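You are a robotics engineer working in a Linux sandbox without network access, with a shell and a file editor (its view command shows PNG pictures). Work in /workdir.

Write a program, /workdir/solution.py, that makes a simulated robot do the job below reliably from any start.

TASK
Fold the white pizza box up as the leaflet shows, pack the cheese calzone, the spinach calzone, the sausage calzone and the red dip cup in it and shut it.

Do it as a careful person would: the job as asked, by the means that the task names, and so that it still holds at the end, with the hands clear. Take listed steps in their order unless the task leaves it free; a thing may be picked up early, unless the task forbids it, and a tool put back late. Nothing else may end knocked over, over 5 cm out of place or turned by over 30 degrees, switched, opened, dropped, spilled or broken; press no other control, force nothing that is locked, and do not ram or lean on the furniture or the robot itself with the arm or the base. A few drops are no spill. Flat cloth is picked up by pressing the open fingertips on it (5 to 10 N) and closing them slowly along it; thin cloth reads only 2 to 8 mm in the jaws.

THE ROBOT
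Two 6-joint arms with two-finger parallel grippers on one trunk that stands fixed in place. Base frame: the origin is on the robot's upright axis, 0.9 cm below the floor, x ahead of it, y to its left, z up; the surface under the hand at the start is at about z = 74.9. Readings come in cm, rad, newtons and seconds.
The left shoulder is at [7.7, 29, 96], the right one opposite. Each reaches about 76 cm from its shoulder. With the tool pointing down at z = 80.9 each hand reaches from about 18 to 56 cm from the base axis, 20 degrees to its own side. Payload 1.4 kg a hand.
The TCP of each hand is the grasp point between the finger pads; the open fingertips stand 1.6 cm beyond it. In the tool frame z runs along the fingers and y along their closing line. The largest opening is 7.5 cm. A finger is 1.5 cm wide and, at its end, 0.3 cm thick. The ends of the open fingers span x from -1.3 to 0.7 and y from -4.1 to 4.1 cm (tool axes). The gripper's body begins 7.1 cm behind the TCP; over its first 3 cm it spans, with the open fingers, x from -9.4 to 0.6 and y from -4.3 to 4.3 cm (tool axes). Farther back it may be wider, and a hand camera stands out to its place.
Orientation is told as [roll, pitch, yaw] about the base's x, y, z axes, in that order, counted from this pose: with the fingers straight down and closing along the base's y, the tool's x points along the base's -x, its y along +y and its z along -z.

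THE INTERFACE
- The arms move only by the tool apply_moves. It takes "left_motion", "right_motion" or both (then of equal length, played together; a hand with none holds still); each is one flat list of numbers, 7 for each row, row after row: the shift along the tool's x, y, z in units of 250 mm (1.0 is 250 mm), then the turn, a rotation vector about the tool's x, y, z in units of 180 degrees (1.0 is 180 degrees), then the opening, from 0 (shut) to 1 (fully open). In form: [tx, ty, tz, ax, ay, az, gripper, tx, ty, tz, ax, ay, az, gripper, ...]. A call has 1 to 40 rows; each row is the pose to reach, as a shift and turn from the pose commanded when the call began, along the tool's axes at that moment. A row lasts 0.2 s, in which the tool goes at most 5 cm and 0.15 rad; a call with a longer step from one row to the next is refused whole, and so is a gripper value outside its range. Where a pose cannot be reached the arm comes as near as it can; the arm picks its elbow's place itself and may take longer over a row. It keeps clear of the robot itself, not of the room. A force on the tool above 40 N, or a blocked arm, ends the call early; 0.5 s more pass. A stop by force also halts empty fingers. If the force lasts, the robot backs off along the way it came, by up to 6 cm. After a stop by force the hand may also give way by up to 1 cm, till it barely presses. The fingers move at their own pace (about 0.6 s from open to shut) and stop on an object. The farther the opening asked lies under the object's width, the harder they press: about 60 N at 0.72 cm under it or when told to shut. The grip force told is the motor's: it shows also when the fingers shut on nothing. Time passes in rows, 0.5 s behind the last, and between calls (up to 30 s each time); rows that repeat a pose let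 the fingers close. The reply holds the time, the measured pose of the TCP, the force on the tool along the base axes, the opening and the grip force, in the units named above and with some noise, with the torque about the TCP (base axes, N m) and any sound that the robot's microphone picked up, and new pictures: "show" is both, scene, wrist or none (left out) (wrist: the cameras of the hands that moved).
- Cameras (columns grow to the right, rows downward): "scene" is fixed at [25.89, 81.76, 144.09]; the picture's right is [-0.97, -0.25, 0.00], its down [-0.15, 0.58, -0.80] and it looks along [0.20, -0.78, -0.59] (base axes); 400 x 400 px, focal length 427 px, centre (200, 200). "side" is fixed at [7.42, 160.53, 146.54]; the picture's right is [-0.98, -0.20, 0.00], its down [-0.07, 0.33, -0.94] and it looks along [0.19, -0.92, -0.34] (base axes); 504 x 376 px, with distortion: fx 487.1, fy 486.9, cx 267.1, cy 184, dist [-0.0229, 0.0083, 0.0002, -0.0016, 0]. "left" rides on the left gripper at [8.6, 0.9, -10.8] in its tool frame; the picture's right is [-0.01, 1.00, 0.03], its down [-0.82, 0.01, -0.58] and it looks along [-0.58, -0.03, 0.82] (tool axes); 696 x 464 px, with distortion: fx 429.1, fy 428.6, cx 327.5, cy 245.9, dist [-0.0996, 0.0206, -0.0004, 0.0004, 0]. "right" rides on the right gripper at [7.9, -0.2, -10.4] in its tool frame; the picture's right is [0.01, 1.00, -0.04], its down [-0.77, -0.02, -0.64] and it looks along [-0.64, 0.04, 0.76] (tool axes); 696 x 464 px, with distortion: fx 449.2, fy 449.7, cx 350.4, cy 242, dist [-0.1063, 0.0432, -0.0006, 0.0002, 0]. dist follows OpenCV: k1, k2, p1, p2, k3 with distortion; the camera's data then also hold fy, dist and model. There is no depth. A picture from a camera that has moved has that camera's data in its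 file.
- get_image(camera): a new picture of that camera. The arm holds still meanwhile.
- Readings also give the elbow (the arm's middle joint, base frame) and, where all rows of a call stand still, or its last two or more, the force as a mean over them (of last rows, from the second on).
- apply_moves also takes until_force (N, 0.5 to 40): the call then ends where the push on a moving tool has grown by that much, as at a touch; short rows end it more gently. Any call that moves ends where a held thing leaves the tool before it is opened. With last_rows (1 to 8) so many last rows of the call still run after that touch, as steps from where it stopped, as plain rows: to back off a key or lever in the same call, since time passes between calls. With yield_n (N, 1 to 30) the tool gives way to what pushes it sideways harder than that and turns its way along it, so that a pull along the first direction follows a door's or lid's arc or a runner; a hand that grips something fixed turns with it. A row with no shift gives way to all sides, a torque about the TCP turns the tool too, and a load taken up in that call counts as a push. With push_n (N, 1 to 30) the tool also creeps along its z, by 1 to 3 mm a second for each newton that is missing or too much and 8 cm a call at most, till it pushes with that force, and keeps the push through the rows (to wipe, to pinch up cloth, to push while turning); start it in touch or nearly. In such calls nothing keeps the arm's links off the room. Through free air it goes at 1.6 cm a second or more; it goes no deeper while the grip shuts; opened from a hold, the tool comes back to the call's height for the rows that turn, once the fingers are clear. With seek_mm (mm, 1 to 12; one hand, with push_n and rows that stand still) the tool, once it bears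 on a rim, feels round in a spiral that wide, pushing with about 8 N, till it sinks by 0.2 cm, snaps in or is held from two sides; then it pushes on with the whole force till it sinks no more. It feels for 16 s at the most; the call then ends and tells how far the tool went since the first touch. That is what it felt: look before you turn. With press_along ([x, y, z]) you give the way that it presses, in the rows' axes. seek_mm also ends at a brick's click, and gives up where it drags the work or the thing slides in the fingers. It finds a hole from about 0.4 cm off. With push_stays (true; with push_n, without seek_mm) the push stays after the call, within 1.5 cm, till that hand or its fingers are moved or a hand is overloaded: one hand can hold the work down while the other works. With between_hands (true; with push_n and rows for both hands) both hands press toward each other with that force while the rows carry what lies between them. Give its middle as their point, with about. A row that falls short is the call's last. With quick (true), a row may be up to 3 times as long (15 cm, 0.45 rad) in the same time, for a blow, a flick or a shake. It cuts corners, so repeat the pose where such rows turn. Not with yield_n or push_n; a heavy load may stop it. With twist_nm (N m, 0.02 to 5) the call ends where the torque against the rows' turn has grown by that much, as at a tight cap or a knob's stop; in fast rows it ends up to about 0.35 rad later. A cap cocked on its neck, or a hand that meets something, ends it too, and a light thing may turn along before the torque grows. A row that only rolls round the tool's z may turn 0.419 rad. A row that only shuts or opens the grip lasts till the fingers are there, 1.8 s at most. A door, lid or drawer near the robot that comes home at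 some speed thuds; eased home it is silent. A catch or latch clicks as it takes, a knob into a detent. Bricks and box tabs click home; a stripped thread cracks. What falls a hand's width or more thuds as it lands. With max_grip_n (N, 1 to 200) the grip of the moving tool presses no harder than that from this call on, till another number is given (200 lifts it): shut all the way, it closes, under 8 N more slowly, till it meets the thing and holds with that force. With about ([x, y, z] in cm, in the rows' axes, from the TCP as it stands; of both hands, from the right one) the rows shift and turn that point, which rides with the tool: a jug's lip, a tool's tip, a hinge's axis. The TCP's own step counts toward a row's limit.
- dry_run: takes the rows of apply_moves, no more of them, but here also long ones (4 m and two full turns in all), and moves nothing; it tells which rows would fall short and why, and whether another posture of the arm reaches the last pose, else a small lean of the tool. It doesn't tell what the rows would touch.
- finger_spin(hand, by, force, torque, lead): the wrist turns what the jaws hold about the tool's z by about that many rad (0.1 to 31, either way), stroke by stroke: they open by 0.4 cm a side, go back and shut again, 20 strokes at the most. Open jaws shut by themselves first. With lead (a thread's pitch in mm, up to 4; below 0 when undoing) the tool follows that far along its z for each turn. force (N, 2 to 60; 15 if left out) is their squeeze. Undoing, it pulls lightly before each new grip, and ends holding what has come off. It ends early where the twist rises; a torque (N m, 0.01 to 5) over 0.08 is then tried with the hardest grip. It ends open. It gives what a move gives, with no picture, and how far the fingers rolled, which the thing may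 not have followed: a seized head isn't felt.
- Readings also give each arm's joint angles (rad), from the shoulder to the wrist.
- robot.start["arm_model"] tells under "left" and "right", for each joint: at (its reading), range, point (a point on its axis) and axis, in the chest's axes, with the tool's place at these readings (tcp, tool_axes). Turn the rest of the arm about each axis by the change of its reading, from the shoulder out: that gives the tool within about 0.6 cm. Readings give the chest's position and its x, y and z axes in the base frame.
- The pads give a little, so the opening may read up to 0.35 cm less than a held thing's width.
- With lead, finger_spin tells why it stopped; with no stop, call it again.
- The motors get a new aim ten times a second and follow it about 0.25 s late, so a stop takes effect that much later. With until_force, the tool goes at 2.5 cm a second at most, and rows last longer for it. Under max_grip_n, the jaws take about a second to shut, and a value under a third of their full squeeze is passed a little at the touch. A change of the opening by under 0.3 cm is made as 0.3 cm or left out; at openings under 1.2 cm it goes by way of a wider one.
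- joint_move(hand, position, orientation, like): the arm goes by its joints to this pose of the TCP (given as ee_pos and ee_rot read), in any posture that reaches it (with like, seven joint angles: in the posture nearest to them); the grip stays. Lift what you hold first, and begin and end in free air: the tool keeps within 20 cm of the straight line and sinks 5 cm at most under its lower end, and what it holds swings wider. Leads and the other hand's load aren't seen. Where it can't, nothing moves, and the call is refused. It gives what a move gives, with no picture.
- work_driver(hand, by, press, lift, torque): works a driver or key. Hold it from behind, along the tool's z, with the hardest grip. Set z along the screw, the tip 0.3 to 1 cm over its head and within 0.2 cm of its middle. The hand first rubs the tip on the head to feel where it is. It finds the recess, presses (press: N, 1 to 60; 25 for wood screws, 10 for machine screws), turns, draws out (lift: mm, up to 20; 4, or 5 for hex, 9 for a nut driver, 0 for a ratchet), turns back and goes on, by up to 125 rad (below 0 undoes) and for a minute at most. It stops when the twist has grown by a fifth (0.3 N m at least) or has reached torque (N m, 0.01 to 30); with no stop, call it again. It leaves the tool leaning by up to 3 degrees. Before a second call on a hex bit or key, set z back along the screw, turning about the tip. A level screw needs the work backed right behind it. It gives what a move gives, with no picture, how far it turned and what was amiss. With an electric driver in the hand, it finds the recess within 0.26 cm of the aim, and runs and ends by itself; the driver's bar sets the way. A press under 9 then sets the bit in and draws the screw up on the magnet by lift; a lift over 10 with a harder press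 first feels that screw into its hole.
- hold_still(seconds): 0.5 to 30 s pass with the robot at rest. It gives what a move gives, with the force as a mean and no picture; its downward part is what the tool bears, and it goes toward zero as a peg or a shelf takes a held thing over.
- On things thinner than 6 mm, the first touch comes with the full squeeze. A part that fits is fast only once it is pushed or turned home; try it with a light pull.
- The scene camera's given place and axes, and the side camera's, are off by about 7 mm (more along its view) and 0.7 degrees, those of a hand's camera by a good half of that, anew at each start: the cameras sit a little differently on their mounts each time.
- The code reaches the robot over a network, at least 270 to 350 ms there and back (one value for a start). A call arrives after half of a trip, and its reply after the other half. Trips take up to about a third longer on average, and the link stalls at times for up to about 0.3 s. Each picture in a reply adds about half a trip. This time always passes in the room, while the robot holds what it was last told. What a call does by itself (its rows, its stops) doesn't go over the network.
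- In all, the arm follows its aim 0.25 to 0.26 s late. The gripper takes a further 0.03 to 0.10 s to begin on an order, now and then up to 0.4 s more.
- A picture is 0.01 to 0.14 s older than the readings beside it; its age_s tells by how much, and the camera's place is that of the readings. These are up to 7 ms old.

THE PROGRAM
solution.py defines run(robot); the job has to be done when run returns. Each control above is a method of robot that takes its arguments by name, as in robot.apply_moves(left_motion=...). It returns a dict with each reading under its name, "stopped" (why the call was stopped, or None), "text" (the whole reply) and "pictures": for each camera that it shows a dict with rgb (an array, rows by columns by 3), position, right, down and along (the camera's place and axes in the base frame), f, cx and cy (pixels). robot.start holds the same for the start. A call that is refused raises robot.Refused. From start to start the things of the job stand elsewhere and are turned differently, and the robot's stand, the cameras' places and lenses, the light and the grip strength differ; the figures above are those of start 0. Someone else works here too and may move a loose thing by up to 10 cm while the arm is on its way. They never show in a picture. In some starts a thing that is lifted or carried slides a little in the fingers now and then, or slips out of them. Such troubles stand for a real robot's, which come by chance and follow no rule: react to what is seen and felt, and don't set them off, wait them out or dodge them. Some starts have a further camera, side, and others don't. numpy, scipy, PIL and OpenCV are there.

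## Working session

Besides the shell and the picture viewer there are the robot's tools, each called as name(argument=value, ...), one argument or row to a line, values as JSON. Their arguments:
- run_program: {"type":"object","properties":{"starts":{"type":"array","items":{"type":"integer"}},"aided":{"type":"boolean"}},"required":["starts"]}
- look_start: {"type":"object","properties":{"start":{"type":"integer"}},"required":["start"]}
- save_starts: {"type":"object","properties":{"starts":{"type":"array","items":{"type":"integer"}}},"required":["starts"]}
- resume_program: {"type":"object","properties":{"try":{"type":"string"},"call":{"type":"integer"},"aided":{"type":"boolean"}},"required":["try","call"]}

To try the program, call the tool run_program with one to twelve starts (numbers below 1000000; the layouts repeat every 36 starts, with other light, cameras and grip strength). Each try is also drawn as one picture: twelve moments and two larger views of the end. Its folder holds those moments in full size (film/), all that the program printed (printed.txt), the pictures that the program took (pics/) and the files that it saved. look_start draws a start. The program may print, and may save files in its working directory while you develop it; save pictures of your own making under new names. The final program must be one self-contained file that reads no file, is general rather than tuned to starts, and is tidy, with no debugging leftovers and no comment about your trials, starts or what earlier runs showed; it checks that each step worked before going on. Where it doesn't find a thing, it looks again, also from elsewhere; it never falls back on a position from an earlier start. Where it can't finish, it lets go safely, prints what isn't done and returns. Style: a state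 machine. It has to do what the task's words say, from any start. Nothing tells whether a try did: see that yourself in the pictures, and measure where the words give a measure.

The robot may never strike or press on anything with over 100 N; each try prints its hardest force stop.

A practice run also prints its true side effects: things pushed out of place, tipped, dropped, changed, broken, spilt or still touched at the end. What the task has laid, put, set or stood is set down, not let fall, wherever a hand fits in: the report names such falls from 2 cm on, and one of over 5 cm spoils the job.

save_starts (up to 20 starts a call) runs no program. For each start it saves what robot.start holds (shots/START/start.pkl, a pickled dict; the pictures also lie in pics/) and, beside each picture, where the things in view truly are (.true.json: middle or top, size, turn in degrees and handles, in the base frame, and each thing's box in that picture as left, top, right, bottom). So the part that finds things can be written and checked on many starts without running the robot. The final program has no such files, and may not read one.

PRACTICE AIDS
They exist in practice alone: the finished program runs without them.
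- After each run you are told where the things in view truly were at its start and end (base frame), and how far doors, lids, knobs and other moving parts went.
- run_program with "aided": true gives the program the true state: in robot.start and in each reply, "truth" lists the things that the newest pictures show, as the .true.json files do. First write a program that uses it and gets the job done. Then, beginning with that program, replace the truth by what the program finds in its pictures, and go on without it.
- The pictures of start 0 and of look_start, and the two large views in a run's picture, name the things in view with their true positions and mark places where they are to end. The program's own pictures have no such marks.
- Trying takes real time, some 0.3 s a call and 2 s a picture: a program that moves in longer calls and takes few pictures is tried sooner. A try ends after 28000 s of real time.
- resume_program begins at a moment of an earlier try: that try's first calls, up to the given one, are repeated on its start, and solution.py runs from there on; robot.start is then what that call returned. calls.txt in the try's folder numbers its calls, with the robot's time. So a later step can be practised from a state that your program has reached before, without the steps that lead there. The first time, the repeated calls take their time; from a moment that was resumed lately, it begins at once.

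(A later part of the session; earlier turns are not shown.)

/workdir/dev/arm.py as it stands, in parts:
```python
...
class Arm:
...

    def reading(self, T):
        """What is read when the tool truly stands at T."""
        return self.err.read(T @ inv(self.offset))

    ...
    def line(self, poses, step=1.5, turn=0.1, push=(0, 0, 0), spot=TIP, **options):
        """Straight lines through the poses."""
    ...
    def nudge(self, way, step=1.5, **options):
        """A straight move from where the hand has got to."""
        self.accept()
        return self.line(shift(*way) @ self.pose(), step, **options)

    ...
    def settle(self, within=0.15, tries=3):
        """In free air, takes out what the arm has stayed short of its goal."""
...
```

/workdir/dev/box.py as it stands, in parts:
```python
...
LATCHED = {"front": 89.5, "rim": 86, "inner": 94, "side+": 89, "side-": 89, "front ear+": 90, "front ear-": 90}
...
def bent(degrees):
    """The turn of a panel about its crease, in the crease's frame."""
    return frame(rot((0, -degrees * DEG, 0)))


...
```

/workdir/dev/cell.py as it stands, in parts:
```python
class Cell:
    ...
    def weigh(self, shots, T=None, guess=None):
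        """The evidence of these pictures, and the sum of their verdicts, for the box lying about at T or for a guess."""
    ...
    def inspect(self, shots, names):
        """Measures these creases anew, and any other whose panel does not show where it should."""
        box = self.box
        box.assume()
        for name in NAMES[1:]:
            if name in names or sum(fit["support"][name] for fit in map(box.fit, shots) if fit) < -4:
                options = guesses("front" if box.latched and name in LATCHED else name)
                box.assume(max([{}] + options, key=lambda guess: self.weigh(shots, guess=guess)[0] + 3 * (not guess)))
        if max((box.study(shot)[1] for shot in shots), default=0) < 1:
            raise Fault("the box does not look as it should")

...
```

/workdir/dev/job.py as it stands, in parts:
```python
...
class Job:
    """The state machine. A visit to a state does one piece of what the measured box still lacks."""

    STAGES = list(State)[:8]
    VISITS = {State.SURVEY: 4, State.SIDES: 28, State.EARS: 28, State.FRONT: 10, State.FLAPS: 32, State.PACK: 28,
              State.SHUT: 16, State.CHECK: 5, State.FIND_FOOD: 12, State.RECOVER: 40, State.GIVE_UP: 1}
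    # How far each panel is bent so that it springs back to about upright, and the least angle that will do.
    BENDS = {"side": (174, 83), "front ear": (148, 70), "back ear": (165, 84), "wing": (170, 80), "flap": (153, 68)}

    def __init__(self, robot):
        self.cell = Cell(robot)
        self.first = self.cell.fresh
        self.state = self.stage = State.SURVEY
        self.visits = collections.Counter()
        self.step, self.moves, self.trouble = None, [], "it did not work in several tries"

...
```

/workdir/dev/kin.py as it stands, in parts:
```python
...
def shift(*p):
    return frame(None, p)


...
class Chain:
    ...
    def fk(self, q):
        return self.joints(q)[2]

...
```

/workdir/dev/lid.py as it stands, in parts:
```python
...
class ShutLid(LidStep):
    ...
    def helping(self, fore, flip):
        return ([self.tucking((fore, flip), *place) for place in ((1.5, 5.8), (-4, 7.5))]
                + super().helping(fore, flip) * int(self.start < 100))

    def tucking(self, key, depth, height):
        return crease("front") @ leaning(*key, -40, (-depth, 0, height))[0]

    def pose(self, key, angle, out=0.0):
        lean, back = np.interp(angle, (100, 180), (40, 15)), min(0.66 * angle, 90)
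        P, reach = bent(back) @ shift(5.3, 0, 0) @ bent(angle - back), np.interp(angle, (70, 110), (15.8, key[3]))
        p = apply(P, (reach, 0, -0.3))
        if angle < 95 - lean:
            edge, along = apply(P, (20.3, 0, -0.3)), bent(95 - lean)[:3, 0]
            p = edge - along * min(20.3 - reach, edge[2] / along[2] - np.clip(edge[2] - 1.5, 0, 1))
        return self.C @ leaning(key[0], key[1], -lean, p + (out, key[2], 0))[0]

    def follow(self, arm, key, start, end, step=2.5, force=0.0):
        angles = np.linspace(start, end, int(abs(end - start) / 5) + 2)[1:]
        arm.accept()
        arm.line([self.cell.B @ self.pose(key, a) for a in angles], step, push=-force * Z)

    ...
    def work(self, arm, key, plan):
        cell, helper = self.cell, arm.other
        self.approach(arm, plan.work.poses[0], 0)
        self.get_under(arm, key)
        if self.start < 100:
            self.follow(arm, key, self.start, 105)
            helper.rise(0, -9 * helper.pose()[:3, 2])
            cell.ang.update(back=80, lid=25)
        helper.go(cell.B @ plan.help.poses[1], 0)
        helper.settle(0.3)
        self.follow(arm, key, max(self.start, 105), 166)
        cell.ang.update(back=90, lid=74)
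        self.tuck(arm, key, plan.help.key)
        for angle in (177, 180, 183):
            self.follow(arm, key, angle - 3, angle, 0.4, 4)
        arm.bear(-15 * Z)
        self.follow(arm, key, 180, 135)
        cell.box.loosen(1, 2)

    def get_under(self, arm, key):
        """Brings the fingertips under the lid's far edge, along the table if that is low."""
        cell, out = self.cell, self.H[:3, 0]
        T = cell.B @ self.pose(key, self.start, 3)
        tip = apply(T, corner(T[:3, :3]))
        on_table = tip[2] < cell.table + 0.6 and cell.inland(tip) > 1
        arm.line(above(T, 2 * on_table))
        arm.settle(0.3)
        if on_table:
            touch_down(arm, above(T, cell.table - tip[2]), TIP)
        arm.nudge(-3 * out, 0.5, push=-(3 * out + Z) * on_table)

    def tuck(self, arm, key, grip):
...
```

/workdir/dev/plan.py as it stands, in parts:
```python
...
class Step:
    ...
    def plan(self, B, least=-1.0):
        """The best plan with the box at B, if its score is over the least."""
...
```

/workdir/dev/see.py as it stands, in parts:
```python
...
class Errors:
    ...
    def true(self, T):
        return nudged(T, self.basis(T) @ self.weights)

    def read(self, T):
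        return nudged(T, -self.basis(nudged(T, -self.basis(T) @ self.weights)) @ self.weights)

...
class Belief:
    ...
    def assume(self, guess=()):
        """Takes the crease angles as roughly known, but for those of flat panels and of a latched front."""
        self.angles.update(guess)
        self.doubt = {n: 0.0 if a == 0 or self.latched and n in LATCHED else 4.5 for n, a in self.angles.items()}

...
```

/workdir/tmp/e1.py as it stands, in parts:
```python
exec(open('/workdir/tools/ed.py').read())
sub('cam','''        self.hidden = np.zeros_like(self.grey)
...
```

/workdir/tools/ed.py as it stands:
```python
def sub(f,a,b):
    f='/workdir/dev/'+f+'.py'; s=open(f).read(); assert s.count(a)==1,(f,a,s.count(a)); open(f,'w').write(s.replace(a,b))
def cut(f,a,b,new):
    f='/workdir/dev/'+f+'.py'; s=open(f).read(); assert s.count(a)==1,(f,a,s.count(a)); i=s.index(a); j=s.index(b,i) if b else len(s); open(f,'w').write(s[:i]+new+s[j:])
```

View /workdir/tmp/a.png

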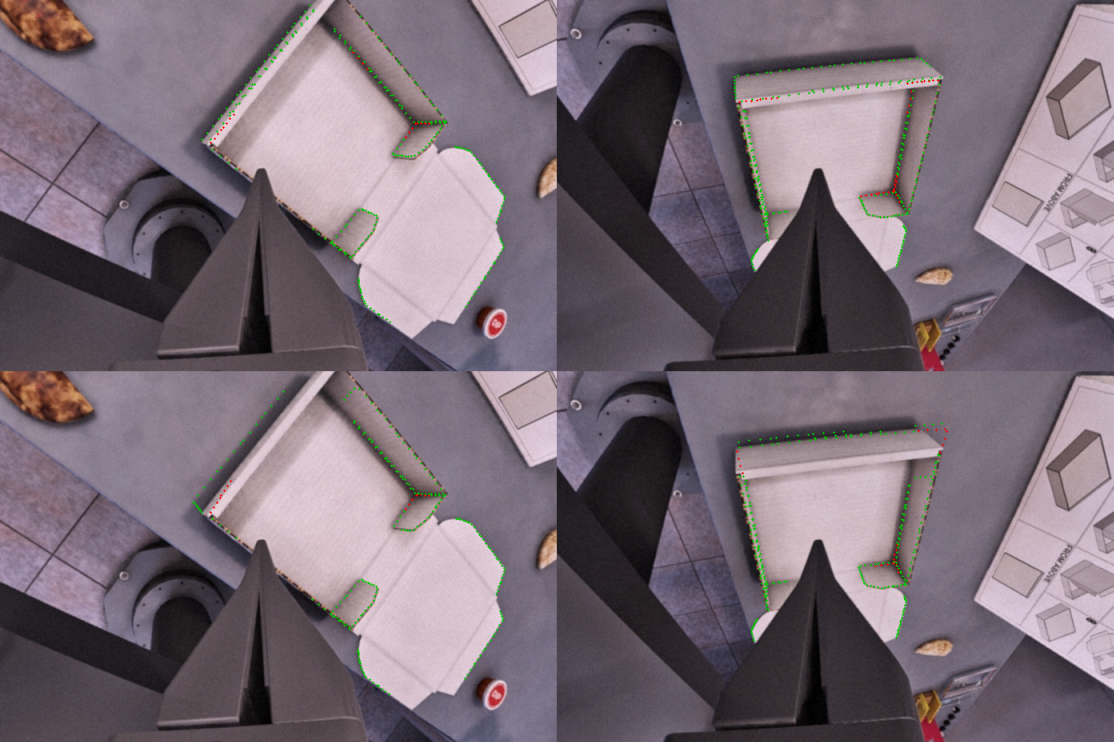

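```bash
cd /workdir && for s in 5 9 15; do grep -E "Carry" runs/082_start$s/notes.txt | sed 's/seen.*//; s/calzone/cz/; s/Carry//' | cut -c1-100; done; python3 tools/lg.py 082_start9 612 624 sausage | cut -c1-130;  python3 tools/lg.py 082_start5 574 578 sausage | cut -c1-130; python3 tools/lg.py 082_start9 88 90 cheese | cut -c1-130; python3 tools/lg.py 082_start15 503 505 spinach | cut -c1-130; sed -n '/Roll/,$p' runs/082_start1/notes.txt | sed 's/|.*//' | cut -c1-95 | tail -n +2
```

```text
[270] 256  cup [ 42. -28.] r(20,0,0,0,0,1) v0.98 to [-21.   49.6]137 w5.44 d[0.1 0.  0.1] 
[516] 498  cz [51. 43.] l(180,0,-10,0,0,6) v0.71 to [-5.1  3.3]-90 w4.79 d[-0.2 -0.   0.1] 
[536] 516  cup [ 45. -39.] r(340,0,-15,0,0,26) v0.87 to [5.1 5.5]-120 w5.47 d[-0.5  0.2 -0.1] 
[555] 536  cz [ 38. -45.] r(180,0,-30,0,1.5,2) v0.49 to [ 5.1 -3.1]90 w4.69 d[0.1 0.  0.2] 
[569] 555  cz [38. 20.] l(0,24,15,0,0,2) v0.38 to [ 5.1 -3.1]90 w4.96 d[-0.4 -0.2  0.2] 
[578] 569  cz [24. 43.] l(180,-24,25,0,-1.5,15) v-0.06 to [ 0. 25.]90 
[609] 601  cz [23. 45.] l(180,0,10,-5,-1.5,2) v0.16 to [ 0. 21.]60 
[629] 621  cz [23. 44.] l(180,0,15,-5,0,2) v-0.10 to [ 0. 21.]60 
[90] 78  cz [29. 37.] l(180,0,0,0,0,1) v0.97 to [  5.  -36.3]3 
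[103] 102  cz [29. 37.] l(0,0,-15,0,0,0) v0.77 to [  5.1 -36.2]-177 
[188] 180  cz [36. 41.] l(180,0,0,0,0,1) v0.98 to [ -4.6 -34.9]0 
[355] 342  cup [ 33. -34.] r(20,0,0,0,0,1) v0.98 to [ 7.2 57.5]123 w5.37 d[-0.1 -0.  -0.1] 
[569] 549  cz [36. 41.] l(0,12,0,0,0,4) v0.76 to [3.1 5.5]180 w4.87 d[-0.  -0.  -0.2] 
[589] 569  cz [31. 51.] l(180,0,0,0,0,3) v0.85 to [ 5.1 -3.1]-90 w4.87 d[ 0.2 -0.  -0.3] 
[609] 589  cup [ 33. -45.] r(260,0,-25,0,0,14) v0.50 to [-5.1  5.3]-30 w5.42 d[0.  0.1 0.4] 
[623] 609  cz [ 48. -48.] r(180,0,-5,0,0,3) v0.68 to [ 0. 21.]90 w4.9 d[ 0.2  0.  -0.1] 
[248] 234  cup [ 29. -19.] r(300,0,0,0,0,0) v0.95 to [16.2 58.1]-74 w5.24 d[ 0.1 -0.1  0. ] 
[480] 463  cz [42. 48.] l(0,0,0,0,0,4) v0.90 to [3.1 5.5]180 w4.86 d[-0.   0.  -0.3] 
[494] 480  cz [52. 51.] l(0,-12,-35,0,0,2) v0.71 to [ 5.1 -3.1]90 w4.83 d[ 0.  -0.  -0.2] 
[505] 494  cz [ 47. -35.] r(0,-12,-40,0,0,2) v0.60 to [-5.1  3.3]-90 
[534] 518  cz [ 47. -34.] r(0,-24,-35,0,0,2) v0.38 to [-5.1  3.3]-90 w4.62 d[ 0.1 -0.   0.3] 
[549] 534  cup [ 39. -45.] r(20,0,-45,0,0,7) v0.61 to [-5.1 -5. ]-150 w5.45 d[ 0.  0. -0.] 
612 r settle<pick -7.7,61.7,3.5 F 2,0,1 w7.51 g0 box 0.0,0.0 -0  -7.5,61.5,0.9/-160/0 
613 r settle<pick -7.7,61.5,3.5 F 1,-0,2 w7.51 g0 box 0.0,0.0 -0  -7.5,61.5,0.9/-160/0 
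614 r settle<pick -7.8,61.3,3.3 F 1,0,2 w7.51 g0 box 0.0,0.0 -0  -7.5,61.5,0.9/-160/0 
615 r line<pick -8.0,61.4,0.8 F 0,0,2 w7.51 g0 box 0.0,0.0 -0  -7.5,61.5,0.9/-160/0 
616 r settle<pick -7.9,61.4,0.6 F -0,-0,2 w7.51 g0 box 0.0,0.0 -0  -7.5,61.5,0.9/-160/0 
617 r settle<pick -7.6,61.3,0.4 F -1,0,2 w7.51 g0 box 0.0,0.0 -0  -7.5,61.5,0.9/-160/0 
618 r line<touch_down -7.6,61.3,-0.4 F 1,1,3 w7.51 g0 box 0.0,0.0 -0  -7.5,61.5,0.9/-160/0 
619 r bear<touch_down -7.6,61.3,-0.4 F -2,2,9 w7.48 g0 box 0.0,0.0 -0  -7.5,61.5,0.9/-160/0 
620 r line<pick -7.5,61.2,-0.2 F 0,0,-1 w7.51 g0 box 0.0,0.0 -0  -7.5,61.5,0.9/-160/0 
621 r jaws<pick -7.4,61.1,-0.1 F -2,2,0 w4.9 g2 box 0.0,0.0 -0  -7.4,61.4,0.9/-160/0 
622 r line<pick -7.5,61.1,7.9 F -1,1,-3 w4.9 g3 box 0.0,0.0 -0  -7.5,61.3,8.9/-160/0 
623 r go<put -3.8,27.7,7.6 F -0,0,0 w2.61 g0 box 0.0,0.0 -0  -6.7,34.3,5.6/-116/0 stopped in row 12 (right hand): the held thing l
624 l bear<release 17.3,-29.6,20.7 F -4,-2,1 w7.48 g0 box 0.0,0.0 -0  -6.7,34.3,5.6/-116/0 
574 l line<touch_down 18.5,-27.5,0.3 F -2,1,7 w7.48 g0 box 0.0,0.0 -0  19.4,-27.5,0.9/169/0 
575 l bear<touch_down 18.4,-27.5,0.2 F -2,1,7 w7.48 g0 box 0.0,0.0 -0  19.4,-27.5,0.9/169/0 
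576 l line<pick 18.7,-27.4,0.4 F -3,-1,-3 w7.48 g0 box 0.0,0.0 -0  19.4,-27.5,0.9/169/0 
577 l jaws<pick 19.1,-27.2,1.2 F -3,1,1 w4.22 g3 box 0.0,0.0 -0  20.4,-28.1,0.9/141/1 
578 l line<pick 18.8,-27.2,3.4 F 0,1,-1 w1.94 g0 box 0.0,0.0 -0  20.4,-28.1,0.9/141/0 stopped in row 4 (left hand): the held thing
88 l bear<touch_down 17.6,-24.5,-0.2 F -1,2,6 w7.45 g0 box 0.0,0.0 -0  10.6,-29.0,0.9/105/0 
89 l line<pick 17.7,-24.5,0.1 F 1,1,-2 w7.45 g0 box 0.0,0.0 -0  10.6,-29.0,0.9/105/0 
90 l jaws<pick 17.6,-24.5,0.1 F 0,1,-2 w0.0 g19 box 0.0,0.0 -0  10.6,-29.0,0.9/105/0 
503 r bear<touch_down -4.9,49.3,0.1 F 3,0,8 w7.45 g0 box 0.0,0.0 -0  -4.9,49.3,0.8/-2/0 
504 r line<pick -5.3,49.2,1.0 F -0,1,-4 w7.45 g0 box 0.0,0.0 -0  -4.9,49.3,0.8/-2/0 
505 r jaws<pick -6.4,49.4,2.2 F -1,1,-1 w0.0 g9 box 0.0,0.0 -0  -5.1,48.8,0.8/-2/0 
[352] 337 Pinch w- r(0,-1,0,46)  v1.00 ^17 w-=17(16) 
[378] 352 Sweep w- r(20,1,0,-10,-10) l(6,18,15,315,90) v0.53 sw178/12 ^92 w-=53(52) 
[387] 378 Move s+ l(0,-1,-3,1)  v0.94 ^89 s+=89(89) be+=86(85) 
[410] 387 Sweep w- r(30,-1,-3,-10,-10) l(6,26,30,315,90) v0.56 sw173/10 ^87 w-=53(53) 
[433] 410 Sweep w- r(20,1,-6,-3,-5) l(6,30,42,270,45) v0.47 sw181/9 ^92 w-=53(55) 
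[457] 433 Sweep w- r(40,-1,3,-10,-10) l(6,22,42,270,45) v0.47 sw182/10 ^98 w-=57(58) 
[483] 457 Sweep w- r(30,1,-6,-10,-10) l(6,34,42,270,45) v0.43 sw182/11 ^97 w-=57(58) 
[492] 483 Move s+ l(0,-1,0,1)  v1.00 ^89 s+=89(89) be+=86(85) 
[507] 492 Pinch w+ r(-10,1,0,36)  v0.75 ^42 w+=18(16) 
[530] 507 Sweep w- r(20,-1,-3,-3,-5) l(6,34,42,315,90) v0.46 sw182/9 ^92 w-=57(58) 
[552] 530 Sweep w+ r(-40,1,0,-3,-5) l(-6,22,30,315,180) v0.45 sw178/8 ^172 w+=92(94) 
[575] 552 Sweep w- r(40,-1,0,-3,-5) l(0,22,30,315,225) v0.17 sw181/9 ^92 w-=57(58) 
[584] 575 Move s+ l(0,-1,0,1)  v1.00 ^89 s+=89(89) be+=86(85) 
[605] 584 Sweep w- r(40,-1,0,-20,-20) l(0,22,30,270,180) v0.39 sw182/8 ^81 w-=57(57) 
[612] END FLAPS faults 0 cpu 186
```

```bash
cd /workdir && grep -n "guess is LATCHED\|backstop\|backs the" dev/*.py | head; cat > /tmp/e3.py <<'E'
exec(open('/workdir/tools/ed.py').read())
sub('cell', '''                box.assume(max([{}] + options, key=lambda guess: self.weigh(shots, guess=guess)[0] + 3 * (not guess)))
''', '''                # A latched front has no angles to adjust, so it cannot gain from stray edges as the others do.
                box.assume(max([{}] + options, key=lambda guess: self.weigh(shots, guess=guess)[0] + 3 * (not guess)
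                               + 70 * (guess is LATCHED)))
''')
sub('job', '"side": (174, 83)', '"side": (174, 80)')
sub('lid', "((1.5, 5.8), (-4, 7.5))]", "((1.5, 5.8), (-4, 7.5), (-0.5, 4))]")
sub('lid', '''        lean, back = np.interp(angle, (100, 180), (40, 15)), min(0.66 * angle, 90)
        P, reach = bent(back) @ shift(5.3, 0, 0) @ bent(angle - back), np.interp(angle, (70, 110), (15.8, key[3]))
''', '''        lean, back = np.interp(angle, (100, 180), (40, 15)), min(0.8 * angle, 90)
        # The fingers rub down the upright lid as they push it, which keeps the box from tipping.
        reach = np.interp(angle, (70, 100, 150), (15.8, key[3] + 3, key[3]))
        P = bent(back) @ shift(5.3, 0, 0) @ bent(angle - back)
''')
sub('lid', '''        helper.settle(0.3)
        self.follow(arm, key, max(self.start, 105), 166)
''', '''        helper.line([cell.B @ self.tucking(plan.help.key, depth, 4) for depth in (-2, -0.5)], step=1)
        self.follow(arm, key, max(self.start, 105), 150, 1.5)
        helper.line([cell.B @ self.tucking(plan.help.key, *place) for place in ((-3, 4.5), (-4, 7.5))])
        helper.settle(0.3)
        self.follow(arm, key, 150, 166, 1.2)
''')
sub('lid', '''        arm.nudge(-3 * out, 0.5, push=-(3 * out + Z) * on_table)
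''', '''            arm.nudge(0.3 * Z)
        arm.line(shift(*-3 * out) @ arm.target(), 0.5)
''')
sub('arm', '''    def reading(self, T):''', '''    def target(self):
        return self.err.true(self.chain.fk(self.goal)) @ self.offset

    def reading(self, T):''')
E
python3 /tmp/e3.py; f(){ python3 tools/lg.py $1 $2 $3 wing- | sed 's/through<//; s/line<//; s/ w[0-9.]* g[0-9]*//' | cut -c1-80; }; f 082_start1 357 372; f 082_start1 394 403; head -1 runs/082_start1/notes.txt | cut -c1-200
```

```text
dev/folds.py:257:        """One finger is this far along the inner wall; the other is shut on it, or backs the front wall at a gap."""
357 r go<approach -11.2,26.9,6.9 F 6,-0,2 box 0.0,0.0 0  17 
358 r work -11.2,26.8,4.4 F 1,1,2 box 0.0,0.0 0  17 
359 r touch_down -11.3,26.9,0.7 F -0,1,3 box 0.0,0.0 0  17 
360 r bear<touch_down -11.2,26.9,0.7 F -1,2,6 box 0.0,0.0 0  17 
361 r work -9.9,27.0,0.8 F -8,-0,-1 box 0.0,0.0 0  17 
362 r swing -9.2,27.0,2.0 F -9,2,-4 box 0.0,0.0 0  34 
363 r swing -8.3,27.4,2.8 F -11,1,-4 box -0.3,0.2 -2  47 
364 r swing -7.4,27.4,3.5 F -10,1,-3 box -0.3,0.3 -2  61 
365 r swing -6.8,27.4,3.7 F -9,2,-3 box -0.4,0.2 -2  70 
366 r swing -6.2,27.4,3.9 F -10,2,-0 box -0.4,0.2 -2  77 
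367 r swing -5.8,27.4,3.7 F -10,3,1 box -0.4,0.2 -2  82 
368 r swing -5.5,27.3,3.4 F -10,3,1 box -0.4,0.2 -2  86 
369 r swing -5.0,27.3,3.0 F -9,1,4 box -0.4,0.2 -2  90 
370 r swing -4.9,27.2,2.4 F -9,2,7 box -0.4,0.2 -2  92 
371 r swing -4.9,27.3,2.1 F -9,2,8 box -0.4,0.2 -2  92 
372 r swing -5.0,27.3,1.5 F -9,1,6 box -0.4,0.2 -2  88 
394 r settle<work -9.7,29.9,2.4 F 5,2,1 box -0.0,0.2 -0  53 
395 r work -7.1,30.0,2.3 F -9,0,-0 box -0.0,0.2 -0  64 
396 r swing -6.2,30.0,2.6 F -11,-0,-5 box -0.0,0.2 -0  78 
397 r swing -5.9,30.1,2.3 F -13,-1,-5 box -0.0,0.2 -0  82 
398 r swing -5.8,30.1,2.3 F -12,1,-4 box -0.0,0.2 -0  84 
399 r swing -5.7,30.1,2.2 F -13,-0,-2 box -0.0,0.2 -0  85 
400 r swing -5.6,30.1,2.2 F -13,2,-0 box -0.0,0.2 -0  86 
401 r swing -5.4,30.1,2.1 F -13,0,1 box -0.0,0.2 -0  87 
402 r swing -5.3,30.2,2.0 F -15,1,3 box -0.0,0.2 -0  87 
403 r swing -5.2,30.1,1.6 F -13,2,5 box -0.0,0.2 -0  87 
[20] SURVEY [44.4 11.2 73.8] 160 ([44.6, 11.2, 73.4], 159.0) inland 20.1 ca[31. 39.] ca[ 60. -38.] ca[69. 31.] cu[ 30. -40.] [ 0.7 -0.1 -0.9] [ 0.1  0.1 -0.2]
```

```bash
cd /workdir && ls && wc -l dev/*.py && cat mk && ls runs | tail -20
```

```text
__pycache__
blob
cases
dev
ln
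lp
mk
mockall
old
pics
runs
shots
solution.py
start0
tmp
tools
   247 dev/arm.py
     1 dev/blob.py
   111 dev/box.py
    62 dev/cam.py
   154 dev/cell.py
   138 dev/dev.py
   364 dev/folds.py
    18 dev/head.py
   256 dev/job.py
   176 dev/kin.py
   148 dev/lid.py
   142 dev/pack.py
   315 dev/plan.py
   329 dev/see.py
    82 dev/solid.py
   138 dev/things.py
    51 dev/x1.py
    22 dev/x2.py
     3 dev/x3.py
     9 dev/x4.py
    33 dev/x5.py
  2799 total
#!/bin/bash
# ./mk [extra dev modules]   or   ./mk final
cd /workdir; M="head kin cam box solid see things arm cell plan folds lid pack job"
if [ "$1" != final ]; then M="$M $@ dev"; fi
python3 - $M <<'P'
import sys
open('solution.py','w').write('\n\n\n'.join(open(f'dev/{m}.py').read().strip('\n') for m in sys.argv[1:])+'\n')
P
python3 -m py_compile solution.py
079_start5
079_start7
080_start13
080_start3
080_start5
080_start7
081_start1
081_start12
081_start15
081_start22
081_start26
081_start5
081_start7
081_start9
082_start1
082_start12
082_start15
082_start22
082_start5
082_start9
```

```bash
cd /workdir && cat dev/folds.py
```

```text
def middle(name):
    """Where the middle of a panel's free edge lies along its crease."""
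    outline = PANELS[name][3]
    y = apply(inv(crease(name)), np.c_[outline, np.zeros(len(outline))])[:, 1]
    return (y.min() + y.max()) / 2 + (1.5 * np.sign(y.sum()) if "wing" in name else 0)


def touch_down(arm, T, spot):
    """Lowers a fingertip until it rests lightly on what lies under it at the pose T."""
    arm.line(above(T, -0.6), step=0.8)
    arm.bear(-4 * Z, spot, 2)
    arm.accept()


class Pinch(Step):
    """Lifts a flat panel: one finger holds its parent down by the crease, the other takes the edge, the hand rolls."""

    LEAN, PRESS, DRAW, SQUEEZE = 3.3, 24, 6.5, 18

    def __init__(self, cell, name):
        super().__init__(cell, name)
        self.depth, self.middle = depth_of(name) - CARD * (name == "inner"), middle(name)
        self.inside = 6.95 - self.depth
        places = (0, -2.5, 2.5) if name == "inner" else (0, -3, 3, -6, 6) if "side" in name else (0, -4, 4)

        def poses(*key):
            return ([self.pose(key, 7.5, -self.inside, -self.LEAN, z)[0] for z in (7, CARD / 2)]
                    + [self.pose(key, self.depth, 0, roll)[0] for roll in (key[3] / 2, key[3])])

        def mark(x):
            return lambda fore, flip, u, roll: apply(self.C, (x, u + self.middle, 0))

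        self.ways = Ways(itertools.product(range(-40, 41, 10), (1, -1), places, (46, 36)),
                         lambda fore, flip, u, roll: 0.01 * abs(fore) + 0.015 * abs(u) + 0.015 * (46 - roll),
                         poses, (7.5, 7.5, 6, 6), family(name))
        self.ways.resting(mark(-1.2), lambda inland: 9 * (inland < 1))
        self.ways.resting(mark(self.depth), lambda inland: 0.35 * (np.abs(inland) < 1.6))

    def pose(self, key, width, x, roll, z=CARD / 2):
        T, spot = leaning(key[0], key[1], roll, (x, key[2] + self.middle, z), -width / 2 - 0.1)
        return self.C @ T, spot

    def work(self, arm, key, plan):
        cell = self.cell
        self.approach(arm, plan.work.poses[0], 7.5)
        T, spot = self.pose(key, 7.5, -self.inside, -self.LEAN)
        T, (out, along) = cell.B @ T, self.H[:3, :2].T
        arm.line(above(T, 2))
        arm.settle(0.2)
        arm.line([above(T, 1), T, above(T, -0.25)], step=0.8)
        # The fingers close while they press lightly, as they would chatter under the full push.
        arm.bear(-6 * Z, spot * (1, 0.3, 1), 2)
        arm.send([arm.cmd] * 6, np.linspace(7.5, self.depth + 1.0, 7)[1:], loose=True)
        arm.bear(-self.PRESS * Z - self.DRAW / 2 * out, spot * (1, 0.3, 1))
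        spot, start = self.pose(key, arm.width, 0, 0)[1], arm.pose()
        arm.jaws(0, loose=True, max_grip_n=12)
        if arm.width > self.depth - 0.8:
            rolls = np.r_[0, np.linspace(0, key[3], key[3] // 4 + 1)]
            arm.through([hinge(apply(start, spot), -along, roll * DEG) @ start for roll in rolls],
                        -self.PRESS * Z - self.DRAW * out, [spot] * len(rolls), max_grip_n=self.SQUEEZE)
        arm.jaws(min(arm.width + 0.35, 7.5), loose=True, max_grip_n=200)
        arm.accept()
        arm.line([arm.pose()] * 2 + [above(arm.pose(), 1.2)], loose=True)
        arm.line([above(arm.pose(), 3), cell.B @ plan.work.poses[0]], width=7.5, loose=True)
        cell.ang[self.name] = 15


class Fold(Step):
    """A step in which a finger pushes a panel round its crease."""

    def swing(self, arm, start, end, pose, push, lead=20, steer=False):
        """Follows pose(angle) = (pose, fingertip, opening), each stretch from where the hand has truly got to."""
        B, H, grid = self.cell.B, self.H, np.arange(start, end + 8)
        track = np.array([apply(inv(self.C) @ T, spot) * (1, 0, 1) for T, spot, _ in map(pose, grid)])
        angle, extra, bias, stuck = start, 0.0, np.zeros(3), 0
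        for _ in range(30):
            to, force = min(angle + lead, end + 4), push(angle + 5)
            poses, spots, widths = zip(*map(pose, np.linspace(angle, to, 4)[1:]))
            arm.through([shift(*H[:3, :3] @ bias) @ B @ T for T in poses], force + extra * unit(force), spots, widths, hold=0)
            tip = spots[-1] * (1, arm.width / max(widths[-1], 0.1), 1)
            off = track - apply(inv(H) @ arm.pose(), tip) * (1, 0, 1)
            k = np.linalg.norm(off, axis=1).argmin()
            stuck = (stuck + 1) * (extra == 9 and grid[k] < angle + 2)
            angle, bias = grid[k], steer * np.clip(0.9 * bias + 0.5 * off[k], -0.8, 0.8)
            extra = np.clip(extra + np.clip((to - angle - 6) / 8, -1, 1.5), 0, 9)
            if angle >= end - 5 or stuck == 3:
                break
        return angle

    def passes(self, *angles):
        """The panel, with all that hangs on it, at these angles."""
        return Blocks([box_blocks(np.eye(4), {**self.cell.ang, self.name: a})[n] for a in angles for n in family(self.name)])

    def across(self, angle):
        """The direction in which a panel at this angle moves on."""
        return (self.H @ bent(angle))[:3, 2]


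class Sweep(Fold):
    """Bends a lifted panel so far over, with the outer finger of the open hand, that it springs back to upright."""

    def __init__(self, cell, name, top):
        super().__init__(cell, name)
        self.top, self.start, self.depth, self.middle = top, cell.ang[name], depth_of(name), middle(name)
        self.changes, self.swept = family(name), self.passes(100, 125, 150, top)
        rolls = [(-20, -20), (-10, -10), (-3, -5)] + [(-3, 15), (-10, 0)] * (top < 155)

        def poses(*key):
            return [above(self.pose(key, angle, out)[0], z) for angle, out, z in
                    ((self.start, 1.2, 6), (self.start, 1.2, 0), (90, 0, 0), (top, 0, 0), (80, 3.5, 6))]

        self.ways = Ways([(*key, *roll) for key in itertools.product(range(-40, 41, 10), (1, -1), (0, -3, 3, -6, 6))
                          for roll in rolls],
                         lambda fore, flip, u, roll, _: 0.005 * abs(fore) + 0.02 * abs(u) + 0.1 * (roll > -5),
                         poses, 7.5, family(name))
        self.helps = holds(18, 22, 26, 30, 34) if PANELS[name][0] == "lid" else holds(-8, -4, 0, 4, 8)

    def mismatch(self, key, places):
        return 0.04 * np.abs(apply(inv(self.C), places)[:, 1] - self.middle - key[2])

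    def pose(self, key, angle, out=0.0, under=1.7):
        """The finger bears on the panel's edge with its pad or, when the panel leans away, on its face with its tip."""
        roll = np.interp(angle, (30, 100), key[3:])
        if angle < 90 + roll:
            p = apply(bent(angle), (self.depth, 0, -CARD / 2))
            p = p - bent(roll)[:3, 2] * min(under, p[2])
        else:
            p = apply(bent(angle), (self.depth - under, 0, -CARD / 2 - 0.15 * np.sin((angle - 90 - roll) * DEG)))
        T, spot = leaning(key[0], key[1], roll, p + (out, key[2] + self.middle, 0), 3.75)
        return self.C @ T, spot, 7.5

    def work(self, arm, key, plan):
        cell = self.cell
        self.approach(arm, plan.work.poses[0], 7.5)
        start, out = cell.ang[self.name], self.H[:3, 0]
        height = self.depth * np.sin(start * DEG)
        under = height if height < 2.6 else 1.9
        T, spot, _ = self.pose(key, start, 1.2, under)
        T = cell.B @ T
        on_table = height < 2.6 and cell.inland(apply(T, spot)) > 1
        if not on_table:
            under = min(1.9, height - 0.45)
            T = cell.B @ self.pose(key, start, 1.2, under)[0]

        def pose(angle):
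            return self.pose(key, angle, 0, np.interp(angle, (90, 125), (under, 1.9)))

        arm.line(above(T, under + 2))
        arm.settle(0.5)
        if on_table:
            touch_down(arm, T, spot)
        else:
            arm.line(T, step=0.8)
            arm.settle(0.2)
        arm.line(cell.B @ pose(start)[0], 0.4, push=-5 * out - on_table * Z, spot=spot)
        self.swing(arm, start, self.top, pose,
                   lambda a: self.across(a) * np.interp(a, (0, 70, 110, 170), (1.5, 4, 7, 11)) - out * np.interp(a, (35, 75), (6.5, 0)))
        arm.accept()
        arm.line([shift(*1.5 * out + 4 * Z) @ arm.pose(), cell.B @ plan.work.poses[-1]], 1, loose=True)
        cell.ang[self.name] = 85


def overhang(R, way):
    """How far the shut fingers stand out in this level direction beyond their tip."""
    S = moved(frame(R), finger_spheres(0))
    up, ahead = S[:, 2] - S[:, 2].min(), S[:, :3] @ way + S[:, 3]
    return ahead[up < 4].max() - ahead[up < 0.4].max()


def touching(T, block, away):
    """The tool pose, moved away until its shut fingers just touch the block."""
    s = np.arange(-0.5, 7, 0.05)
    hit = np.nonzero(Blocks([block]).gap(moved(T, finger_spheres(0)) + s[:, None, None] * np.r_[away, 0]) < 0)[0]
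    return shift(*away * (s[hit[-1]] if len(hit) else 0)) @ T


class Ear(Fold):
    """Bends an ear of a raised side in with the shut fingers."""

    def __init__(self, cell, name, top):
        super().__init__(cell, name)
        self.top, self.start, self.angles, self.side = top, cell.ang[name], dict(cell.ang), PANELS[name][0]
        self.depth, self.middle = depth_of(name), middle(name)
        face = {a: (self.C @ bent(a))[:3, 2] for a in (self.start, 0, 50, 100, top)}
        self.tips = [apply(self.C @ bent(a), (self.depth - 1.7, self.middle, -out)) + z * Z for a, out, z in
                     ((self.start, 2.5, 5), (self.start, 2.5, -1), (45, 0.5, -1), (90, 0.5, 0), (top, 0.5, 0), (70, 0.5, 5))]

        def cost(*key):
            R = STANCES[key]
            return 0.004 * key[0] + 0.2 * overhang(R, face[top]) + 0.03 * sum(overhang(R, face[a]) for a in (0, 50, 100))

        def poses(*key):
            back = face[self.start] * overhang(STANCES[key], face[self.start])
            return [placed(STANCES[key], tip - back * (k < 2)) for k, tip in enumerate(self.tips)]

        self.ways = Ways([key for key, R in STANCES.items() if overhang(R, face[top]) < 1.5 and overhang(R, face[0]) < 2.2],
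                         cost, poses, 0, family(self.side))
        self.helps, self.swept = holds(-8, 0, 8, 18, 26), self.passes(45, 90, 120, top)

    def mismatch(self, key, places):
        return 9 * (np.linalg.norm(places[:, :2] - self.tips[4][:2], axis=1) < 7)

    def pose(self, key, angle, out=0.0):
        P = self.C @ bent(angle)
        tip = apply(P, (self.depth - np.interp(angle, (40, 100), (1.3, 1.9)), self.middle, 0))
        away = unit(P[:3, 2] * (-1, -1, 0))
        T = touching(placed(STANCES[key], tip - np.interp(angle, (40, 100), (1.4, 0.5)) * Z),
                     box_blocks(np.eye(4), {**self.angles, self.name: angle})[self.name], away)
        return shift(*away * out) @ T, TIP, 0

    def work(self, arm, key, plan):
        cell, up = self.cell, shift(*5 * self.C[:3, 1] * np.sign(self.C[2, 1]))
        self.approach(arm, up @ self.pose(key, self.start, 1.3)[0], 0)
        start = cell.ang[self.name]
        first = self.pose(key, start, 1.5)[0]
        arm.line([cell.B @ up @ first, cell.B @ first], step=1)
        arm.settle(0.2)
        self.swing(arm, start - 10, self.top, lambda a: self.pose(key, a),
                   lambda a: self.across(a) * 0.007 * max(a, 20), 28)
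        back = [cell.B @ self.pose(key, a)[0] for a in np.linspace(self.top, 0.55 * self.top - 15, 7)]
        arm.accept()
        arm.line(back)
        arm.rise(6)
        cell.ang[self.name] = 0.55 * self.top


class Roll(Fold):
    """Raises the front wall, rolls the inner wall over the front ears and presses its tabs home.

    The hand's path is told by the inner wall's slope, the sum of the three creases' angles.
    """

    HEEL = np.array([-9.0, 0, -7.1])
    STATION = (40.5, 9, 177)

    def __init__(self, cell):
        super().__init__(cell, "front")
        front, bend = cell.ang["front"], cell.ang["rim"] + cell.ang["inner"]
        self.start = front + bend
        self.fronts = (front, front + 8, max(front + 10, 76))
        self.slopes = np.add(self.fronts, (bend, max(bend + 15, 35), max(bend + 15, 50)))
        self.level = max(self.slopes[-1], 172)

        def poses(*key):
            return ([above(self.carried(key, a, out)[0], z) for a, out, z in ((self.start, 1.5, 5), (self.start, 1.5, 0), (120, 0, 0))]
                    + [self.rolled(key, a)[0] for a in (180, 268)] + [self.heeled(key, 31)])

        self.ways = Ways([(fore * s, s, u * s) for fore in range(-30, 11, 10) for s in (1, -1) for u in (3.5, 5)],
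                         lambda fore, flip, u: 0.005 * abs(fore) + 0.02 * abs(u), poses, (0, 0, 0, 5, 5, 2), PANELS)
        self.ways.resting(lambda fore, flip, u: apply(self.C, (12.5, u, 0)), lambda inland: 9 * (inland < 1.5))
        self.helps = holds(1, 4)

    def mismatch(self, key, places):
        return 0.02 * np.abs(places[:, 0])

    def straddled(self, key, slope, front, reach, lean, gap=None, out=0.0):
        """One finger is this far along the inner wall; the other is shut on it, or backs the front wall at a gap."""
        rim = np.interp(slope, (20, 60, 200, 270), (0, 12, 14, 70))
        P = bent(front) @ shift(5.31, 0, 0) @ bent(rim) @ shift(0.68, 0, 0) @ bent(slope - front - rim)
        p = apply(P, (reach, 0, -0.3))
        if slope < 95 - lean:
            edge, along = apply(P, (5.27, 0, -0.3)), bent(95 - lean)[:3, 0]
            p = edge - along * min(5.27 - reach, edge[2] / along[2])
        width = 0 if gap is None else np.clip((5.31 * np.cos(front * DEG) + gap - p[0]) / np.cos(lean * DEG), 1.3, 7.5)
        T, spot = leaning(key[0], key[1], -lean, p + (out, key[2], 0), -width / 2 - 0.1)
        return self.C @ T, spot, width

    def carried(self, key, a, out=0.0):
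        return self.straddled(key, a, np.interp(a, self.slopes, self.fronts), np.interp(a, (100, 150), (3.4, 3.7)),
                              np.interp(a, (90, 175), (35, 26)), np.interp(a, (110, 150), (0, 1.2)) if a > 110 else None, out)

    def rolled(self, key, a):
        return self.straddled(key, a, np.interp(a, (180, 230), (77, 86)), np.interp(a, (235, 260), (3.6, 3.3)),
                              np.interp(a, (180, 200, 240), (30, 17, 0)), 0.1)

    def heeled(self, key, tilt):
        return self.C @ leaning(tilt * key[1], key[1], 0, (-0.34, key[2], 2.6))[0]

    def work(self, arm, key, plan):
        cell = self.cell
        self.approach(arm, plan.work.poses[0], self.carried(key, self.start)[2])
        self.get_under(arm, key)
        cell.clicks = 0
        if self.raise_wall(arm, key):
            cell.ang["front"] = 48
            if self.roll_over(arm, key):
                self.press_home(arm)
        self.let_go(arm)

    def get_under(self, arm, key):
        """Brings the fingertip under the inner wall, along the table if its edge is low."""
        cell, out = self.cell, self.H[:3, 0]
        T, spot, _ = self.carried(key, self.start)
        height, T = apply(T, spot)[2], cell.B @ T
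        if height > 1:
            arm.line(shift(*1.8 * out if self.start < 110 else -1.5 * self.across(self.start)) @ T)
            arm.settle(0.3)
            arm.line(T)
            return
        T = shift(*1.5 * out - height * Z) @ T
        arm.line(above(T, 2))
        arm.settle(0.5)
        touch_down(arm, T, spot)
        high = lowest(moved(arm.pose(), finger_spheres(arm.width))) + 0.12 - cell.table
        arm.offset = arm.offset @ shift(0, 0, 0.6 * np.clip(high, -0.7, 0.7))
        arm.nudge(-1.7 * out, 0.4, push=-5 * out - Z, spot=spot)

    def raise_wall(self, arm, key):
        """Lifts the inner wall, and with it the front wall, and lays it level; tells whether that worked."""
        def push(a):
            here, there = (apply(self.cell.B @ T, spot) for T, spot, _ in (self.carried(key, a), self.carried(key, a + 8)))
            return unit(there - here) * np.interp(a, (150, 178), (3, 7)) - self.H[:3, 0] * np.interp(a, (20, 90), (3.5, 0))

        return self.swing(arm, self.start, self.level, lambda a: self.carried(key, a), push, steer=True) > 150

    def roll_over(self, arm, key):
        """Draws the outer finger up to the front wall and rolls the inner wall down; tells whether the jaws hold both."""
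        B = self.cell.B
        rows = np.linspace((self.level, 76, 3.7, 26, 1.2), (self.level + 4, 77, 3.6, 30, 0.1), 6)
        poses, spots, widths = zip(*(self.straddled(key, *row) for row in rows))
        arm.through([B @ T for T in poses], -7 * Z, spots, widths)
        if self.swing(arm, self.level, 258, lambda a: self.rolled(key, a),
                      lambda a: -Z * np.interp(a, (215, 250), (9, 4)), steer=True) < 235:
            return False
        arm.accept()
        arm.line([B @ self.heeled(key, key[0] * key[1])] * 3, width=1.25, loose=True)
        arm.line([B @ self.heeled(key, t) for t in np.linspace(key[0] * key[1], 29, 8)], turn=0.07, loose=True)
        return 0.55 < arm.width < 2

    def press_home(self, arm):
        """Holds the double wall loosely between the jaws and rubs its top down with the heel of the hand."""
        along = self.H[:3, 1]
        for force in (24, 26, 28):
            arm.jaws(0.86, 5, loose=True)
            arm.bear(-force * Z, self.HEEL)
            for way in (2, -2, -2, 2):
                arm.nudge(way * along, 0.3, push=4 * way * along - force * Z, spot=self.HEEL, loose=True)
            if self.cell.clicks >= 2:
                break
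            # A firm squeeze brings the tabs over their slots.
            arm.bear(-8 * Z, self.HEEL, width=0.3)
            arm.jaws(0.3, loose=True)

    def let_go(self, arm):
        arm.bear((0, 0, 0))
        arm.jaws(max(arm.width, 5), loose=True)
        arm.rise(8)


class Latch(Roll):
    """Presses the tabs home where the front wall stays rolled without their having clicked."""

    def __init__(self, cell):
        Step.__init__(self, cell, "front")
        self.ways = Ways([(0, s, u * s) for s in (1, -1) for u in (2, 3.5, 5)], lambda fore, flip, u: 0.02 * abs(u),
                         lambda *key: [above(self.heeled(key, 29), z) for z in (6, 0)], 4, PANELS)
        self.helps = holds(1, 4)

    def work(self, arm, key, plan):
        self.approach(arm, plan.work.poses[0], 4)
        arm.line(self.cell.B @ above(plan.work.poses[1], 0.8), step=1)
        arm.settle(0.3)
        self.press_home(arm)
        self.let_go(arm)
```

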